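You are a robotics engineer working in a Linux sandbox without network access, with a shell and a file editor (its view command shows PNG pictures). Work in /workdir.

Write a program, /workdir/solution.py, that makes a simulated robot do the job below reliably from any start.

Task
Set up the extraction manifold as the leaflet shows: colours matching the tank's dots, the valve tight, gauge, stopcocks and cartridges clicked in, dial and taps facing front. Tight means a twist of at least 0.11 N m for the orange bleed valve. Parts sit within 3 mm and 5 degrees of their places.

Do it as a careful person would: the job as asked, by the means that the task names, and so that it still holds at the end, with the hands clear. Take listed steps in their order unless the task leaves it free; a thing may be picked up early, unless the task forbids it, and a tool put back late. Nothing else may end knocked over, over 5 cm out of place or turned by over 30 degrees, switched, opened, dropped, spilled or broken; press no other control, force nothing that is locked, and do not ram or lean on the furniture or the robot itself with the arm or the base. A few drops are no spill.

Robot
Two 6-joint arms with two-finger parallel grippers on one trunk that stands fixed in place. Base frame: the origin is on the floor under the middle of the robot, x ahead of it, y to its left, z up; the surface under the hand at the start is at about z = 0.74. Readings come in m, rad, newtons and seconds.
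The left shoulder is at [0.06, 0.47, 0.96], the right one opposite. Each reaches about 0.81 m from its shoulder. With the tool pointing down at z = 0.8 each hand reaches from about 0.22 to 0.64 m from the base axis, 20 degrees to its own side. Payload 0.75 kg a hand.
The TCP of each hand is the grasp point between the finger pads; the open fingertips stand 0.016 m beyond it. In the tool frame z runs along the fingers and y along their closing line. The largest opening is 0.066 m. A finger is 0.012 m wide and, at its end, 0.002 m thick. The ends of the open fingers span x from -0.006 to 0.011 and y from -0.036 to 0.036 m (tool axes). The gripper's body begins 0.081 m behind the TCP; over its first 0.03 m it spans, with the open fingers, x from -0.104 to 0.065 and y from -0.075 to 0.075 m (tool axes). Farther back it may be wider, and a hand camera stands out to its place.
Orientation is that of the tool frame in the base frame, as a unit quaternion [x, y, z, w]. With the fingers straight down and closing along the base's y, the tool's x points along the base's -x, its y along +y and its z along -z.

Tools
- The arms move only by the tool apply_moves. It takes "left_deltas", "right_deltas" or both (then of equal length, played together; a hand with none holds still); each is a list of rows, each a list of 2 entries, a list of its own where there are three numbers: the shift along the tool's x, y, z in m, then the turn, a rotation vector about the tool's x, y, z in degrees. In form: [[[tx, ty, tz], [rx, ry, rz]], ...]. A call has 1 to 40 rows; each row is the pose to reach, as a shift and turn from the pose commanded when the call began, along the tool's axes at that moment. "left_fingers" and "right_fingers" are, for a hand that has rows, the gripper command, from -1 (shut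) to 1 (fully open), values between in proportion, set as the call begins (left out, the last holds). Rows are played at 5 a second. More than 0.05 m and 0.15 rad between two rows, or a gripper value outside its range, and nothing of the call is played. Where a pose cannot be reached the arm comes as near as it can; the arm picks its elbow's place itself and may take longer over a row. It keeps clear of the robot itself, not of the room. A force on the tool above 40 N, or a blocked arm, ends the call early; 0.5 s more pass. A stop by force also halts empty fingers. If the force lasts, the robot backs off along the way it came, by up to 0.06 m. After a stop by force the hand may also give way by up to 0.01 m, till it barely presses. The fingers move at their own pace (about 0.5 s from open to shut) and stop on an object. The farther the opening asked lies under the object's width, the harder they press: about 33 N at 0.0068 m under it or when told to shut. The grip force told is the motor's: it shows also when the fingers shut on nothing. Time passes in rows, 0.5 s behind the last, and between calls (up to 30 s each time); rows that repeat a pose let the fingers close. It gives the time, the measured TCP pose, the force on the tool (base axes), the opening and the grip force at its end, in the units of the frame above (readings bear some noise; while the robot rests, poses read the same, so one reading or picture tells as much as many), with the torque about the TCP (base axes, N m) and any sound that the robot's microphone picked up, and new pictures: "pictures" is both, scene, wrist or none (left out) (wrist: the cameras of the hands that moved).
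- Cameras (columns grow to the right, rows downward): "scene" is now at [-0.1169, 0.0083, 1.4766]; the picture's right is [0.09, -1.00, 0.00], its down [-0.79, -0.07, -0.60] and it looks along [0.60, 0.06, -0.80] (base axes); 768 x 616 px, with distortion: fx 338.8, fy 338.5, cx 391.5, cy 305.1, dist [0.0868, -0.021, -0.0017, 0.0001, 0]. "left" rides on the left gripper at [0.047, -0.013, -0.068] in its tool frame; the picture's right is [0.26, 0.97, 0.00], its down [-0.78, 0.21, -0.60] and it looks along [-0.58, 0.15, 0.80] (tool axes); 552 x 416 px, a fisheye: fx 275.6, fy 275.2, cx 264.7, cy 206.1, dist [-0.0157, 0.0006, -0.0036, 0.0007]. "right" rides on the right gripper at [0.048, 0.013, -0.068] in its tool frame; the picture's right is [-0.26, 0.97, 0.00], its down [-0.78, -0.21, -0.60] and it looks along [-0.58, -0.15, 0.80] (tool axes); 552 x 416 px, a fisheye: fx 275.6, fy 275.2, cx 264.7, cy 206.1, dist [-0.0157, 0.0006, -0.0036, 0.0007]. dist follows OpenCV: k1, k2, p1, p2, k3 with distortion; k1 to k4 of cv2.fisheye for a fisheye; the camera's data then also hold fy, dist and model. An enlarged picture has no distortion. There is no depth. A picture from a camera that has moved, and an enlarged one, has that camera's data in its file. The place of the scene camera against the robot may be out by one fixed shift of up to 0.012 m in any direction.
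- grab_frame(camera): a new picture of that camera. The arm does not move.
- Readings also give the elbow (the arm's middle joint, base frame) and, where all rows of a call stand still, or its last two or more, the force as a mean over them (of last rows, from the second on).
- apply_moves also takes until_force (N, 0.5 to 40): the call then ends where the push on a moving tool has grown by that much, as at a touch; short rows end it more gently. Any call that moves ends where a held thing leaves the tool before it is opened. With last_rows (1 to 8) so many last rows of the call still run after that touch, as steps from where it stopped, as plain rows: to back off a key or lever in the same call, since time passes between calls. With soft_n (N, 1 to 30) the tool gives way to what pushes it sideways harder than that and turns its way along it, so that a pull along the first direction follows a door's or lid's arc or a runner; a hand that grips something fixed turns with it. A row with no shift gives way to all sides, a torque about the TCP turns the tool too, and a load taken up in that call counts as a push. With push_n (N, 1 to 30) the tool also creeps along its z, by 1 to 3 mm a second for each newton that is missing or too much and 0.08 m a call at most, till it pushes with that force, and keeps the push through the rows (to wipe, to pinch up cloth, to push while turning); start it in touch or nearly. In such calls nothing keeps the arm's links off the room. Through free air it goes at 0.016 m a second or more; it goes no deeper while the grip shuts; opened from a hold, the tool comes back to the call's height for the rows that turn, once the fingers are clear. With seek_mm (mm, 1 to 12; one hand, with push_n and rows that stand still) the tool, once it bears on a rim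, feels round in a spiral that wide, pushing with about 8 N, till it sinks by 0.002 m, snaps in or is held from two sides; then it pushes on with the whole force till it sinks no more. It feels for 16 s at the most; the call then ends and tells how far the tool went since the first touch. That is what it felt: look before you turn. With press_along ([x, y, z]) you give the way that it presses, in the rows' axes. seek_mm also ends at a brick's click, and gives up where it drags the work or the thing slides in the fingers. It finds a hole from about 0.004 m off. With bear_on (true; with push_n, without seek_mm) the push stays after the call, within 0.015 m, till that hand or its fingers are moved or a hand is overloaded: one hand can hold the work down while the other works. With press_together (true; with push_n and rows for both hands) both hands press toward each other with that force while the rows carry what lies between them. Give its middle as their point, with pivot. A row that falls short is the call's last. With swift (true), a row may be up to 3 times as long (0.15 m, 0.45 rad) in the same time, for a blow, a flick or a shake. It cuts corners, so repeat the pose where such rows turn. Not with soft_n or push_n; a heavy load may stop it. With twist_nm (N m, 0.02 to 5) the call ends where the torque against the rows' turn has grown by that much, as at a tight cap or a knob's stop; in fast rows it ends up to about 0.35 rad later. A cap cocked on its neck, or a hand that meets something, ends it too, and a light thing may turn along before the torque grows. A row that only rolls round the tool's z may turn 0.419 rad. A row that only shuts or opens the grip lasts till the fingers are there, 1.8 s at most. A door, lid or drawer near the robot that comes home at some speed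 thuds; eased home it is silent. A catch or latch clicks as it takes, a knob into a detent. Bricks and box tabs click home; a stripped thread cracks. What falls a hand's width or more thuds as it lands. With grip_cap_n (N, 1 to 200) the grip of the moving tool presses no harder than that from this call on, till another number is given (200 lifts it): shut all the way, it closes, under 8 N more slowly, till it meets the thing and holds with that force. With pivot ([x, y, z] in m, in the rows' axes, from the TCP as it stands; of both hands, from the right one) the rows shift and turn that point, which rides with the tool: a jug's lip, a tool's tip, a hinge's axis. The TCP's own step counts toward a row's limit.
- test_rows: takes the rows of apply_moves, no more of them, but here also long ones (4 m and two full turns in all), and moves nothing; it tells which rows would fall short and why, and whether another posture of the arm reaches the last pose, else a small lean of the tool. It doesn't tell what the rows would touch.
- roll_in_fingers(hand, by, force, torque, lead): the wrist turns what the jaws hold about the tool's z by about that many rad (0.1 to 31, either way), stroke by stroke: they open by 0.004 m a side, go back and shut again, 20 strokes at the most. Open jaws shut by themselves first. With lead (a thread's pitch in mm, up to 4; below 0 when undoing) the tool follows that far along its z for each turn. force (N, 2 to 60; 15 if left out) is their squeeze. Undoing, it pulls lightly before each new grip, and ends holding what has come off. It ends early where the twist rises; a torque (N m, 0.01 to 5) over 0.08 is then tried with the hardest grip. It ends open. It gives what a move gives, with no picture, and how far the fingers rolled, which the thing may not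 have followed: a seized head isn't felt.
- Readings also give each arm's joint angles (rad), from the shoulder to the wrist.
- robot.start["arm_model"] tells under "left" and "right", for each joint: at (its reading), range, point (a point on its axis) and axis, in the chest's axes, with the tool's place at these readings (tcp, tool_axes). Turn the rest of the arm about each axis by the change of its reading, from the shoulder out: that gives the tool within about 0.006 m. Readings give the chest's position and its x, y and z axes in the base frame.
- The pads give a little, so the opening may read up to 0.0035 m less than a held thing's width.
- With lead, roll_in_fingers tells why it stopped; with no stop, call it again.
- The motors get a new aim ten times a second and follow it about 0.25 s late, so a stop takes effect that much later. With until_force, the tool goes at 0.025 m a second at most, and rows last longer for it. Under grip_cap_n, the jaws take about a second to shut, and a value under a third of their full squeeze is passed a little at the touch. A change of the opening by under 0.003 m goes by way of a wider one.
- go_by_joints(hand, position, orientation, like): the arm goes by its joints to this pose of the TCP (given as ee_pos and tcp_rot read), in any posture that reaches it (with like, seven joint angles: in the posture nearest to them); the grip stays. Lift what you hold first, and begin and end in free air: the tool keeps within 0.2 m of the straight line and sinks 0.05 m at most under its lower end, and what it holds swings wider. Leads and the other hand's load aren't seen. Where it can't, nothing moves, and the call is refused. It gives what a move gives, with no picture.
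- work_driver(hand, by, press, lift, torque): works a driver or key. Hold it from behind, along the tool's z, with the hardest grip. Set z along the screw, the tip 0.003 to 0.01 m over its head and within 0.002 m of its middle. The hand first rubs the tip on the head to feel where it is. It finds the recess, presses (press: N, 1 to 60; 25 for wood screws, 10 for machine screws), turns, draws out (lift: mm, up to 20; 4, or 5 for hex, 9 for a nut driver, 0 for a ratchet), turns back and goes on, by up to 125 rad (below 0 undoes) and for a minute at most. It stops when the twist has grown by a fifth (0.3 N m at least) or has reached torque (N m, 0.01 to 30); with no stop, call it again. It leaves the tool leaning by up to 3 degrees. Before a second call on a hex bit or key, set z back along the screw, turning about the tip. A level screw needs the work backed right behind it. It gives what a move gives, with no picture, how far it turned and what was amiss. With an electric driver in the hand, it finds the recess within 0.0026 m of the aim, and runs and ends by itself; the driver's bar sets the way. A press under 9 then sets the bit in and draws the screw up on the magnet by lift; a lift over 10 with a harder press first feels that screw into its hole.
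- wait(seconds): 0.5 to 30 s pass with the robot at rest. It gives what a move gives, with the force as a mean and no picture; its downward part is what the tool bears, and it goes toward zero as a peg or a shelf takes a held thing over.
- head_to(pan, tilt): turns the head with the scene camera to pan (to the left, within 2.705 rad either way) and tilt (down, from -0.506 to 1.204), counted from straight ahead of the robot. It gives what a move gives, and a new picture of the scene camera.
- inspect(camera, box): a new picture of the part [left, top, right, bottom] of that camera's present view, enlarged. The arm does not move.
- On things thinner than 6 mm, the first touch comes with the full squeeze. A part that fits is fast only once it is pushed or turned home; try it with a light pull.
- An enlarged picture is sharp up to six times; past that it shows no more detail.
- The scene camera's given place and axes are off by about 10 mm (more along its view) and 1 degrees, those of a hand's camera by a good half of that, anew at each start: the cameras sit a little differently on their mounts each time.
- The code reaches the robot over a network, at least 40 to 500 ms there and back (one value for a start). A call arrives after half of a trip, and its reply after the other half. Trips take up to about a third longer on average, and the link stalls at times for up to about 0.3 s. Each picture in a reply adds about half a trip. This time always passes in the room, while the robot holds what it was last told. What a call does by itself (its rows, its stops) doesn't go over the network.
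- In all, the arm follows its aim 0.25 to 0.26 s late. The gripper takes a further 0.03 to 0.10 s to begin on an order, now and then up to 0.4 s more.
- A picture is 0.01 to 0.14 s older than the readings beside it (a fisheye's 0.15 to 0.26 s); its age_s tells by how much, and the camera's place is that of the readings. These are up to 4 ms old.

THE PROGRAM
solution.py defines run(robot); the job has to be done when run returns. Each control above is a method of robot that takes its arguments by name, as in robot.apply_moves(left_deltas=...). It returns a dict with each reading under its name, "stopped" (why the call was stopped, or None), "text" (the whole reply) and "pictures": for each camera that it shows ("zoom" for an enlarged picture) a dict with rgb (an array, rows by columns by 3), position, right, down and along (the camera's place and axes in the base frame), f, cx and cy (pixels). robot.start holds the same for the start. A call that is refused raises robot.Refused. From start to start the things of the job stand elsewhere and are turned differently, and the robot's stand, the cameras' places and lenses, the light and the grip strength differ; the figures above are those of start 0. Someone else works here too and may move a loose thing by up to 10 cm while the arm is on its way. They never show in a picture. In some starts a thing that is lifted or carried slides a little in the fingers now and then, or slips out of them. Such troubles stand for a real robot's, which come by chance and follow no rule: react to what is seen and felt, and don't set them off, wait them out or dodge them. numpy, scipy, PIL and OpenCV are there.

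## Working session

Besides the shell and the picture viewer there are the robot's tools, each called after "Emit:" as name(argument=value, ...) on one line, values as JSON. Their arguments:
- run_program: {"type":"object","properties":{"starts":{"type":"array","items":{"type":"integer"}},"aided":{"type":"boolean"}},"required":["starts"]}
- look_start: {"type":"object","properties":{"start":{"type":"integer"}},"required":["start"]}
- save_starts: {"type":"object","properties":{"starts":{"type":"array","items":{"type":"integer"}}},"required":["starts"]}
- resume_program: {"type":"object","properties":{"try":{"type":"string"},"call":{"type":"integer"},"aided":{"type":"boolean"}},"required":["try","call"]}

Start 0 reads:
t: 0.0
left_ee_pos: [0.3477, 0.0632, 0.9769]
left_tcp_rot: [0.0, 1.0, 0.005, -0.004]
left_ft_force: [0.2, 0.0, -0.2]
left_wrist_torque: [0.02, -0.03, -0.02]
left_gripper_width: 0.066
left_grasp_force: 0.0
left_joint angles: [0.955, 0.522, 0.0, 1.093, 0.002, 1.541, 0.955]
left_elbow: [0.175, 0.3056, 1.1884]
right_ee_pos: [0.3015, -0.1862, 1.0791]
right_tcp_rot: [-0.001, 1.0, -0.004, -0.003]
right_ft_force: [-0.7, -0.1, -0.2]
right_wrist_torque: [0.0, 0.03, -0.01]
right_gripper_width: 0.066
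right_grasp_force: 0.0
right_joint angles: [0.866, 0.052, 0.0, 1.443, 0.0, 1.655, 0.864]
right_elbow: [0.1081, -0.4118, 1.2563]
chest position: [-0.0, 0.0, 0.9603]
chest axes: [[1.0, 0.0, 0.0], [0.0, 1.0, 0.0], [0.0, 0.0, 1.0]]
head pan, tilt: [0.093, 0.923]
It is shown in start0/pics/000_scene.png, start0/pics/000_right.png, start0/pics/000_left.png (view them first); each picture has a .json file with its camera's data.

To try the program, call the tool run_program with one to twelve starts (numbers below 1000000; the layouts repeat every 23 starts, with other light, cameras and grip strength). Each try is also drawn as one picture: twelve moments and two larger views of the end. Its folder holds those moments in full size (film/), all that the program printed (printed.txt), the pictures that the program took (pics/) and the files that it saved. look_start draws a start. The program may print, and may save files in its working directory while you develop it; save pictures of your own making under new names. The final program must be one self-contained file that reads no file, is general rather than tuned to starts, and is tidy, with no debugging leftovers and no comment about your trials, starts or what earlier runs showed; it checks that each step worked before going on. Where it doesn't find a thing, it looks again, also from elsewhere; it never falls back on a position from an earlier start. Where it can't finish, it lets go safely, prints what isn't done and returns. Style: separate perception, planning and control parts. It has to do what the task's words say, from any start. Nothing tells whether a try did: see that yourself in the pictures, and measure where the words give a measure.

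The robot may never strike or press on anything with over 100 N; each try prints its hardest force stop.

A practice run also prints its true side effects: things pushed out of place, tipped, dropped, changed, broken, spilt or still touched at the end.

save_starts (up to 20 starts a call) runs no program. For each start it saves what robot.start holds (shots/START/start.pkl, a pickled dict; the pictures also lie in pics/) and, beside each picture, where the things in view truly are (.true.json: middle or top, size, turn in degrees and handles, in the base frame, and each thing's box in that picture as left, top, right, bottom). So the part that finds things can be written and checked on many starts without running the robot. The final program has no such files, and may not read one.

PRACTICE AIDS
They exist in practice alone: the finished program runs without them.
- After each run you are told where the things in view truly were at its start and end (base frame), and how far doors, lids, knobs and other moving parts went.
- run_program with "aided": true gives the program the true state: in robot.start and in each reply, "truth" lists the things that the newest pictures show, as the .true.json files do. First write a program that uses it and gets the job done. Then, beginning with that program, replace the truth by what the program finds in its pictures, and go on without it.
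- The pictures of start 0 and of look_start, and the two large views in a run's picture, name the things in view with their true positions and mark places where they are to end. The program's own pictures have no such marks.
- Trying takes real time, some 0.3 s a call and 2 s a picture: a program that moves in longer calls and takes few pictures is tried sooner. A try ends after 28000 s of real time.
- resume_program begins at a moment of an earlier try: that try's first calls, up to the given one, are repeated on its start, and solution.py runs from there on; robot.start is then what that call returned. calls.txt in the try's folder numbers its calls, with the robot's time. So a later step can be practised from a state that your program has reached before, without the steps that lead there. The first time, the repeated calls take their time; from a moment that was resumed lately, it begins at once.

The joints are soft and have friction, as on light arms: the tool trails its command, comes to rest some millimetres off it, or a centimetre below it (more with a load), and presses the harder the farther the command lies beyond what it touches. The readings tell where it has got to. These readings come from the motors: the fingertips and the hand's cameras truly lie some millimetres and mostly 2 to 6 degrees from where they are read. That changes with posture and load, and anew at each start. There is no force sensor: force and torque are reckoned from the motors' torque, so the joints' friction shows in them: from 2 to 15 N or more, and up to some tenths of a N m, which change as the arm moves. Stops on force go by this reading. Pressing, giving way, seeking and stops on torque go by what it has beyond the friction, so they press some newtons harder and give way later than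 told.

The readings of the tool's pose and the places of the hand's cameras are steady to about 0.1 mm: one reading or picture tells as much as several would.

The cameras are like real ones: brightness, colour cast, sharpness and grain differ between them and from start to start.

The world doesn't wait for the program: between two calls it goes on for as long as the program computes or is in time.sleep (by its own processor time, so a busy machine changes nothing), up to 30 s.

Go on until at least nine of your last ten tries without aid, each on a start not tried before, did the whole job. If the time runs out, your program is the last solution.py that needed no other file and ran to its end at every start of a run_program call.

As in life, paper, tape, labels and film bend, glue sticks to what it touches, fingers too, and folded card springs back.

```bash
cd /workdir; ls -laR . | head -100; nproc; free -g; python3 -c "import numpy, scipy, cv2, PIL; print(numpy.__version__, scipy.__version__, cv2.__version__, PIL.__version__)"; python3 --version
```

```text
.:
total 16
drwxr-xr-x  4 agent agent 4096 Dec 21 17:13 .
drwxr-xr-x 22 root  root  4096 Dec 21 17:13 ..
drwxr-xr-x  2 agent agent 4096 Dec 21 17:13 pics
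drwxr-xr-x  3 agent agent 4096 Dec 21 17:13 start0

./pics:
total 8
drwxr-xr-x 2 agent agent 4096 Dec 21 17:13 .
drwxr-xr-x 4 agent agent 4096 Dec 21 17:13 ..

./start0:
total 12
drwxr-xr-x 3 agent agent 4096 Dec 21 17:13 .
drwxr-xr-x 4 agent agent 4096 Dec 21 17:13 ..
drwxr-xr-x 2 agent agent 4096 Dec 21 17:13 pics

./start0/pics:
total 1260
drwxr-xr-x 2 agent agent   4096 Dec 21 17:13 .
drwxr-xr-x 3 agent agent   4096 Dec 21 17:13 ..
-rw-r--r-- 1 agent agent    275 Jan  1  1970 000_left.json
-rw-r--r-- 1 agent agent 326720 Jan  1  1970 000_left.png
-rw-r--r-- 1 agent agent    273 Jan  1  1970 000_right.json
-rw-r--r-- 1 agent agent 328995 Jan  1  1970 000_right.png
-rw-r--r-- 1 agent agent    273 Jan  1  1970 000_scene.json
-rw-r--r-- 1 agent agent 608545 Jan  1  1970 000_scene.png
2
               total        used        free      shared  buff/cache   available
Mem:               3           0           3           0           0           3
Swap:              0           0           0
2.3.5 1.16.1 4.12.0 12.3.0
Python 3.13.15
```

View /workdir/start0/pics/000_scene.png

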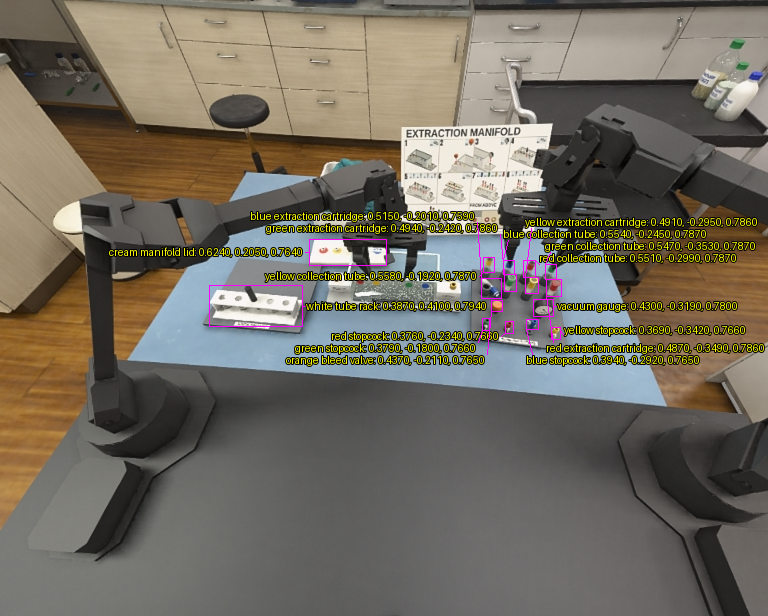

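View /workdir/start0/pics/000_right.png

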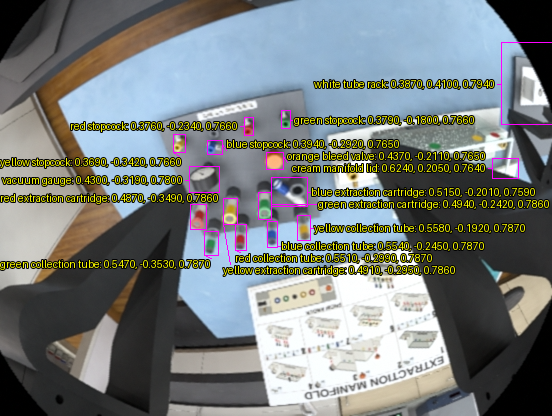

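View /workdir/start0/pics/000_left.png

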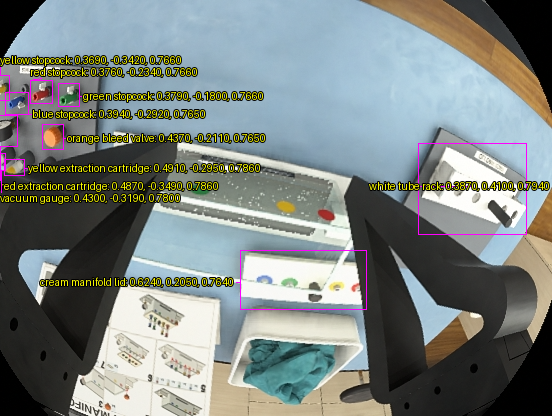

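Emit:
save_starts(starts=[0,1,2,3,4,5,6,7,8,9,10,11])

```text
shots/0: start.pkl, pics/000_scene.true.json, pics/000_right.true.json, pics/000_left.true.json
shots/1: start.pkl, pics/000_scene.true.json, pics/000_right.true.json, pics/000_left.true.json
shots/2: start.pkl, pics/000_scene.true.json, pics/000_right.true.json, pics/000_left.true.json
shots/3: start.pkl, pics/000_scene.true.json, pics/000_right.true.json, pics/000_left.true.json
shots/4: start.pkl, pics/000_scene.true.json, pics/000_right.true.json, pics/000_left.true.json
shots/5: start.pkl, pics/000_scene.true.json, pics/000_right.true.json, pics/000_left.true.json
shots/6: start.pkl, pics/000_scene.true.json, pics/000_right.true.json, pics/000_left.true.json
shots/7: start.pkl, pics/000_scene.true.json, pics/000_right.true.json, pics/000_left.true.json
shots/8: start.pkl, pics/000_scene.true.json, pics/000_right.true.json, pics/000_left.true.json
shots/9: start.pkl, pics/000_scene.true.json, pics/000_right.true.json, pics/000_left.true.json
shots/10: start.pkl, pics/000_scene.true.json, pics/000_right.true.json, pics/000_left.true.json
shots/11: start.pkl, pics/000_scene.true.json, pics/000_right.true.json, pics/000_left.true.json
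```

```bash
cd /workdir; cat start0/pics/*.json; cat > solution.py <<'EOF'
import numpy as np, pickle
def run(robot):
    s = robot.start
    print({k:(v if k not in ('pictures',) else list(v)) for k,v in s.items()})
    print([m for m in dir(robot) if not m.startswith('__')])
    r = robot.inspect(camera='scene', box=[395,115,560,235])
    print(r['text'])
    print({k:v for k,v in r['pictures']['zoom'].items() if k!='rgb'}, r['pictures']['zoom']['rgb'].shape)
    r = robot.inspect(camera='right', box=[240,270,440,410])
    r = robot.inspect(camera='scene', box=[460,245,590,355])
    r = robot.inspect(camera='scene', box=[310,225,470,330])
    r = robot.inspect(camera='scene', box=[195,250,330,340])
    r = robot.inspect(camera='right', box=[160,90,330,260])
EOF
```

```text
{"position": [0.3014, 0.0491, 1.0457], "right": [-0.2563, 0.9665, 0.0139], "down": [0.7815, 0.1987, 0.5914], "along": [0.5688, 0.1624, -0.8063], "f": 275.6, "cx": 264.7, "cy": 206.1, "fy": 275.2, "dist": [-0.0157, 0.0006, -0.0036, 0.0007], "model": "fisheye", "age_s": 0.197}{"position": [0.254, -0.1742, 1.147], "right": [0.2548, 0.967, -0.0082], "down": [0.78, -0.2004, 0.5927], "along": [0.5715, -0.1574, -0.8054], "f": 275.6, "cx": 264.7, "cy": 206.1, "fy": 275.2, "dist": [-0.0157, 0.0006, -0.0036, 0.0007], "model": "fisheye", "age_s": 0.174}{"position": [-0.1169, 0.0083, 1.4766], "right": [0.0915, -0.9958, 0.0], "down": [-0.7948, -0.073, -0.6025], "along": [0.6, 0.0551, -0.7981], "f": 338.8, "cx": 391.5, "cy": 305.1, "fy": 338.5, "dist": [0.0868, -0.021, -0.0017, 0.0001, 0], "model": "radial", "age_s": 0.029}
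```

Emit:
run_program(starts=[0], aided=true)

```text
start 0: the program ran to its end; ended at 1 s after 6 calls; force stops 0; side effects: none; picture: runs/002_start0/film.png
truly, at the start (base frame, m): white tube rack middle [0.387, 0.41, 0.794], turned -91.0 degrees; cream manifold lid middle [0.624, 0.205, 0.764], turned -85.0 degrees; red collection tube middle [0.551, -0.299, 0.787], turned -94.0 degrees; yellow collection tube middle [0.558, -0.192, 0.787], turned -94.0 degrees; green collection tube middle [0.547, -0.353, 0.787], turned -94.0 degrees; blue collection tube middle [0.554, -0.245, 0.787], turned -94.0 degrees; red stopcock middle [0.376, -0.234, 0.766], turned -94.0 degrees; red extraction cartridge middle [0.487, -0.349, 0.786], turned -94.0 degrees; yellow stopcock middle [0.369, -0.342, 0.766], turned -94.0 degrees; yellow extraction cartridge middle [0.491, -0.295, 0.786], turned -94.0 degrees; green stopcock middle [0.379, -0.18, 0.766], turned -94.0 degrees; green extraction cartridge middle [0.494, -0.242, 0.786], turned -94.0 degrees; blue stopcock middle [0.394, -0.292, 0.765], turned 147.0 degrees; blue extraction cartridge middle [0.515, -0.201, 0.759], turned -57.0 degrees; vacuum gauge middle [0.43, -0.319, 0.78], turned -94.0 degrees; orange bleed valve middle [0.437, -0.211, 0.765], turned -94.0 degrees
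truly, at the end (base frame, m): white tube rack middle [0.387, 0.41, 0.794], turned -91.0 degrees; cream manifold lid middle [0.624, 0.205, 0.764], turned -85.0 degrees; red collection tube middle [0.551, -0.299, 0.787], turned -94.0 degrees; yellow collection tube middle [0.558, -0.192, 0.787], turned -94.0 degrees; green collection tube middle [0.547, -0.353, 0.787], turned -94.0 degrees; blue collection tube middle [0.554, -0.245, 0.787], turned -94.0 degrees; red stopcock middle [0.376, -0.234, 0.766], turned -94.0 degrees; red extraction cartridge middle [0.487, -0.349, 0.786], turned -94.0 degrees; yellow stopcock middle [0.369, -0.342, 0.766], turned -94.0 degrees; yellow extraction cartridge middle [0.491, -0.295, 0.786], turned -94.0 degrees; green stopcock middle [0.379, -0.18, 0.766], turned -94.0 degrees; green extraction cartridge middle [0.494, -0.242, 0.786], turned -94.0 degrees; blue stopcock middle [0.394, -0.292, 0.765], turned 147.0 degrees; blue extraction cartridge middle [0.515, -0.201, 0.759], turned -57.0 degrees; vacuum gauge middle [0.43, -0.319, 0.78], turned -94.0 degrees; orange bleed valve middle [0.437, -0.211, 0.765], turned -94.0 degrees
, {'name': 'blue stopcock', 'centre': [0.394, -0.292, 0.765], 'size': [0.012, 0.022, 0.031], 'yaw': 147.0, 'tilt': 0, 'foot_top_z': [0.75, 0.781]}, {'name': 'blue extraction cartridge', 'centre': [0.515, -0.201, 0.759], 'size': [0.021, 0.021, 0.072], 'yaw': -57.0, 'tilt': 88, 'foot_top_z': [0.745, 0.772]}, {'name': 'vacuum gauge', 'centre': [0.43, -0.319, 0.78], 'size': [0.042, 0.02, 0.06], 'yaw': -94.0, 'tilt': 0, 'foot_top_z': [0.75, 0.81]}, {'name': 'orange bleed valve', 'centre': [0.437, -0.211, 0.765], 'size': [0.026, 0.026, 0.03], 'yaw': -94.0, 'tilt': 0, 'foot_top_z': [0.75, 0.78]}], 'pictures':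 ['scene', 'right', 'left'], 'arm_model': {'left': {'at': [0.95452, 0.52255, 0.0, 1.0931, 0.0014, 1.5406, 0.95417], 'range': [[-3.05433, 3.05433], [-1.81514, 1.22173], [0.0, 0.0], [0.03491, 3.10669], [-3.05433, 3.05433], [-1.8326, 2.19911], [-3.05433, 3.05433]], 'point': [[0.06, 0.47, -0.048], [0.06, 0.47, 0.0], [0.06, 0.47, 0.0], [0.1764, 0.3057, 0.2302], [0.2919, 0.1427, 0.2213], [0.3496, 0.0612, 0.2168], [0.3486, 0.0623, 0.112]], 'axis': [[0.0, 0.0, -1.0], [0.816, 0.5781, 0.0], [0.0, 0.0, 0.0], [0.816, 0.5781, 0.0], [-0.5775, 0.8152, 0.0449], [0.816, 0.5781, -0.0014], [0.0097, -0.0113, 0.9999]], 'slides': [False, False, False, False, False, False, False], 'tcp': [0.3478, 0.0634, 0.017], 'tool_axes': [[-1.0, -0.0006, 0.0089], [-0.0005, 0.9999, 0.0113], [-0.0089, 0.0113, -0.9999]]}, 'right': {'at': [0.86568, 0.05271, 0.0, 1.44339, 0.00035, 1.6551, 0.86359], 'range': [[-3.05433, 3.05433], [-1.81514, 1.22173], [0.0, 0.0], [0.03491, 3.10669], [-3.05433, 3.05433], [-1.8326, 2.19911], [-3.05433, 3.05433]], 'point': [[0.06, -0.47, -0.0481], [0.06, -0.47, 0.0], [0.06, -0.47, 0.0], [0.1088, -0.4127, 0.2964], [0.238, -0.2608, 0.3114], [0.3027, -0.1848, 0.3188], [0.302, -0.1856, 0.2141]], 'axis': [[0.0, 0.0, 1.0], [-0.7616, 0.6481, 0.0], [0.0, 0.0, 0.0], [-0.7616, 0.6481, 0.0], [0.6463, 0.7594, 0.0746], [-0.7616, 0.6481, 0.0004], [-0.0065, -0.007, -1.0]], 'slides': [False, False, False, False, False, False, False], 'tcp': [0.3015, -0.1862, 0.1191], 'tool_axes': [[-1.0, -0.0014, 0.0057], [-0.0015, 1.0, -0.007], [-0.0057, -0.007, -1.0]]}}}
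['Refused', '_answer', '_n', 'start']
4.76 times; it has an f, cx and cy of its own
{'position': array([-0.1169,  0.0083,  1.4766]), 'right': array([ 0.0915, -0.9958,  0.    ]), 'down': array([-0.7948, -0.073 , -0.6025]), 'along': array([ 0.6   ,  0.0551, -0.7981]), 'f': 1613.4, 'cx': -16.4, 'cy': 911.3, 'age_s': 0.046} (614, 768, 3)
```

```bash
cd /workdir; ls -R runs | head -50; cat runs/002_start0/printed.txt | head -c 5000; echo; cat shots/0/pics/000_scene.true.json | head -c 6000
```

```text
runs:
002_start0

runs/002_start0:
calls.txt
film
film.png
pics
printed.txt
solution.py

runs/002_start0/film:
00_0s.png
01_0s.png
02_0s.png
03_0s.png
04_0s.png
05_0s.png
06_1s.png
07_1s.png
08_1s.png
09_1s.png
10_1s.png
11_1s.png

runs/002_start0/pics:
000_left.json
000_left.png
000_right.json
000_right.png
000_scene.json
000_scene.png
001_zoom.json
001_zoom.png
002_zoom.json
002_zoom.png
003_zoom.json
003_zoom.png
004_zoom.json
004_zoom.png
005_zoom.json
005_zoom.png
006_zoom.json
006_zoom.png
{'stopped': None, 'text': 't: 0.0\nleft_ee_pos: [0.3477, 0.0632, 0.9769]\nleft_tcp_rot: [0.0, 1.0, 0.005, -0.004]\nleft_ft_force: [0.2, 0.0, -0.2]\nleft_wrist_torque: [0.02, -0.03, -0.02]\nleft_gripper_width: 0.066\nleft_grasp_force: 0.0\nleft_joint angles: [0.955, 0.522, 0.0, 1.093, 0.002, 1.541, 0.955]\nleft_elbow: [0.175, 0.3056, 1.1884]\nright_ee_pos: [0.3015, -0.1862, 1.0791]\nright_tcp_rot: [-0.001, 1.0, -0.004, -0.003]\nright_ft_force: [-0.7, -0.1, -0.2]\nright_wrist_torque: [0.0, 0.03, -0.01]\nright_gripper_width: 0.066\nright_grasp_force: 0.0\nright_joint angles: [0.866, 0.052, 0.0, 1.443, 0.0, 1.655, 0.864]\nright_elbow: [0.1081, -0.4118, 1.2563]\nchest position: [-0.0, 0.0, 0.9603]\nchest axes: [[1.0, 0.0, 0.0], [0.0, 1.0, 0.0], [0.0, 0.0, 1.0]]\nhead pan, tilt: [0.093, 0.923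]', 't': 0.0, 'left_ee_pos': [0.3477, 0.0632, 0.9769], 'left_tcp_rot': [0.0, 1.0, 0.005, -0.004], 'left_ft_force': [0.2, 0.0, -0.2], 'left_wrist_torque': [0.02, -0.03, -0.02], 'left_gripper_width': 0.066, 'left_grasp_force': 0.0, 'left_joint angles': [0.955, 0.522, 0.0, 1.093, 0.002, 1.541, 0.955], 'left_elbow': [0.175, 0.3056, 1.1884], 'right_ee_pos': [0.3015, -0.1862, 1.0791], 'right_tcp_rot': [-0.001, 1.0, -0.004, -0.003], 'right_ft_force': [-0.7, -0.1, -0.2], 'right_wrist_torque': [0.0, 0.03, -0.01], 'right_gripper_width': 0.066, 'right_grasp_force': 0.0, 'right_joint angles': [0.866, 0.052, 0.0, 1.443, 0.0, 1.655, 0.864], 'right_elbow': [0.1081, -0.4118, 1.2563], 'chest position': [-0.0, 0.0, 0.9603], 'chest axes': [[1.0, 0.0, 0.0], [0.0, 1.0, 0.0], [0.0, 0.0, 1.0]], 'head pan, tilt': [0.093, 0.923], 'truth': [{'name': 'white tube rack', 'centre': [0.387, 0.41, 0.794], 'size': [0.212, 0.082, 0.088], 'yaw': -91.0, 'tilt': 0, 'foot_top_z': [0.75, 0.838]}, {'name': 'cream manifold lid', 'centre': [0.624, 0.205, 0.764], 'size': [0.236, 0.106, 0.045], 'yaw': -85.0, 'tilt': 3, 'foot_top_z': [0.739, 0.789]}, {'name': 'red collection tube', 'centre': [0.551, -0.299, 0.787], 'size': [0.016, 0.016, 0.075], 'yaw': -94.0, 'tilt': 0, 'foot_top_z': [0.75, 0.825]}, {'name': 'yellow collection tube', 'centre': [0.558, -0.192, 0.787], 'size': [0.016, 0.016, 0.075], 'yaw': -94.0, 'tilt': 0, 'foot_top_z': [0.75, 0.825]}, {'name': 'green collection tube', 'centre': [0.547, -0.353, 0.787], 'size': [0.016, 0.016, 0.075], 'yaw': -94.0, 'tilt': 0, 'foot_top_z': [0.75, 0.825]}, {'name': 'blue collection tube', 'centre': [0.554, -0.245, 0.787], 'size': [0.016, 0.016, 0.075], 'yaw': -94.0, 'tilt': 0, 'foot_top_z': [0.75, 0.825]}, {'name': 'red stopcock', 'centre': [0.376, -0.234, 0.766], 'size':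 [0.012, 0.022, 0.031], 'yaw': -94.0, 'tilt': 0, 'foot_top_z': [0.75, 0.781]}, {'name': 'red extraction cartridge', 'centre': [0.487, -0.349, 0.786], 'size': [0.021, 0.021, 0.072], 'yaw': -94.0, 'tilt': 0, 'foot_top_z': [0.75, 0.822]}, {'name': 'yellow stopcock', 'centre': [0.369, -0.342, 0.766], 'size': [0.012, 0.022, 0.031], 'yaw': -94.0, 'tilt': 0, 'foot_top_z': [0.75, 0.781]}, {'name': 'yellow extraction cartridge', 'centre': [0.491, -0.295, 0.786], 'size': [0.021, 0.021, 0.072], 'yaw': -94.0, 'tilt': 0, 'foot_top_z': [0.75, 0.822]}, {'name': 'green stopcock', 'centre': [0.379, -0.18, 0.766], 'size': [0.012, 0.022, 0.031], 'yaw': -94.0, 'tilt': 0, 'foot_top_z': [0.75, 0.781]}, {'name': 'green extraction cartridge', 'centre': [0.494, -0.242, 0.786], 'size': [0.021, 0.021, 0.072], 'yaw': -94.0, 'tilt': 0, 'foot_top_z': [0.75, 0.822]}, {'name': 'blue stopcock', 'centre': [0.394, -0.292, 0.765], 'size': [0.012, 0.022, 0.031], 'yaw': 147.0, 'tilt': 0, 'foot_top_z': [0.75, 0.781]}, {'name': 'blue extraction cartridge', 'centre': [0.515, -0.201, 0.759], 'size': [0.021, 0.021, 0.072], 'yaw': -57.0, 'tilt': 88, 'foot_top_z': [0.745, 0.772]}, {'name': 'vacuum gauge', 'centre': [0.43, -0.319, 0.78], 'size': [0.042, 0.02, 0.06], 'yaw': -94.0, 'tilt': 0, 'foot_top_z': [0.75, 0.81]}, {'name': 'orange bleed valve', 'centre': [0.437, -0.211, 0.765], 'size': [0.026, 0.026, 0.03], 'yaw': -94.0, 'tilt': 0, 'foot_top_z': [0.75, 0.78]}], 'pictures': ['scene', 'right', 'left'], 'arm_model': {'left': {'at': [0.95452, 0.52255, 0.0, 1.0931, 0.0014, 1.5406, 0.95417], 'range': [[-3.05433, 3.05433], [-1.81514, 1.22173], [0.0, 0.0], [0.03491, 3.10669], [-3.05433, 3.05433], [-1.8326, 2.19911], [-3.05433, 3.05433]], 'point': [[0.06, 0.47, -0.048], [0.06, 0.47, 0.0], [0.06, 0.47, 0.0], [0.1764, 0.3057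, 0.2302], [0.2919, 0.1427, 0.2213], [0.3496, 0.0612, 0.2168], [0.3486, 0.0623, 0.112]], 'axis': [[0.0, 0.0, -1.0], [0.816, 0.5781, 0.0], [0.0, 0.0, 0.0], [0.816, 0.5781, 0.0], [-0.5775, 0.8152, 0.0449], [0.816, 0.5781, -0.0014], [0.0097, -0.0113, 0.9999]], 'slides': [False, False, False, False, False, False, False], 'tcp': [0.3478, 0.0634, 0.017], 'tool_axes': [[-1.0, -0.0006, 0.0089], [-0.0005, 0.9999, 0.0113], [-0.0089, 0.0113, -0.9999]]}, 'right': {'at': [0.86568, 0.05271, 0.0, 1.44339, 0.00035, 1.6551, 0.86359], 'range': [[-3.05433, 3.05433], [-1.81514, 1.22173], [0.0, 0.0], [0.03491
{"time_s": 0.0, "things": [{"name": "white tube rack", "centre": [0.387, 0.41, 0.794], "size": [0.212, 0.082, 0.088], "yaw": -91.0, "tilt": 0, "foot_top_z": [0.75, 0.838], "box": [209, 285, 302, 326]}, {"name": "cream manifold lid", "centre": [0.624, 0.205, 0.764], "size": [0.236, 0.106, 0.045], "yaw": -85.0, "tilt": 3, "foot_top_z": [0.739, 0.789], "box": [309, 239, 386, 265]}, {"name": "red collection tube", "centre": [0.551, -0.299, 0.787], "size": [0.016, 0.016, 0.075], "yaw": -94.0, "tilt": 0, "foot_top_z": [0.75, 0.825], "box": [523, 260, 535, 277]}, {"name": "yellow collection tube", "centre": [0.558, -0.192, 0.787], "size": [0.016, 0.016, 0.075], "yaw": -94.0, "tilt": 0, "foot_top_z": [0.75, 0.825], "box": [483, 257, 494, 272]}, {"name": "green collection tube", "centre": [0.547, -0.353, 0.787], "size": [0.016, 0.016, 0.075], "yaw": -94.0, "tilt": 0, "foot_top_z": [0.75, 0.825], "box": [545, 264, 556, 279]}, {"name": "blue collection tube", "centre": [0.554, -0.245, 0.787], "size": [0.016, 0.016, 0.075], "yaw": -94.0, "tilt": 0, "foot_top_z": [0.75, 0.825], "box": [503, 260, 514, 274]}, {"name": "red stopcock", "centre": [0.376, -0.234, 0.766], "size": [0.012, 0.022, 0.031], "yaw":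 -94.0, "tilt": 0, "foot_top_z": [0.75, 0.781], "box": [505, 321, 513, 333]}, {"name": "red extraction cartridge", "centre": [0.487, -0.349, 0.786], "size": [0.021, 0.021, 0.072], "yaw": -94.0, "tilt": 0, "foot_top_z": [0.75, 0.822], "box": [546, 279, 561, 296]}, {"name": "yellow stopcock", "centre": [0.369, -0.342, 0.766], "size": [0.012, 0.022, 0.031], "yaw": -94.0, "tilt": 0, "foot_top_z": [0.75, 0.781], "box": [551, 327, 560, 339]}, {"name": "yellow extraction cartridge", "centre": [0.491, -0.295, 0.786], "size": [0.021, 0.021, 0.072], "yaw": -94.0, "tilt": 0, "foot_top_z": [0.75, 0.822], "box": [525, 277, 538, 293]}, {"name": "green stopcock", "centre": [0.379, -0.18, 0.766], "size": [0.012, 0.022, 0.031], "yaw": -94.0, "tilt": 0, "foot_top_z": [0.75, 0.781], "box": [482, 318, 489, 330]}, {"name": "green extraction cartridge", "centre": [0.494, -0.242, 0.786], "size": [0.021, 0.021, 0.072], "yaw": -94.0, "tilt": 0, "foot_top_z": [0.75, 0.822], "box": [504, 274, 516, 291]}, {"name": "blue stopcock", "centre": [0.394, -0.292, 0.765], "size": [0.012, 0.022, 0.031], "yaw": 147.0, "tilt": 0, "foot_top_z": [0.75, 0.781], "box": [526, 319, 538, 329]}, {"name": "blue extraction cartridge", "centre": [0.515, -0.201, 0.759], "size": [0.021, 0.021, 0.072], "yaw": -57.0, "tilt": 88, "foot_top_z": [0.745, 0.772], "box": [481, 278, 501, 298]}, {"name": "vacuum gauge", "centre": [0.43, -0.319, 0.78], "size": [0.042, 0.02, 0.06], "yaw": -94.0, "tilt": 0, "foot_top_z": [0.75, 0.81], "box": [533, 299, 553, 316]}, {"name": "orange bleed valve", "centre": [0.437, -0.211, 0.765], "size": [0.026, 0.026, 0.03], "yaw": -94.0, "tilt": 0, "foot_top_z": [0.75, 0.78], "box": [491, 300, 502, 311]}]}
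```

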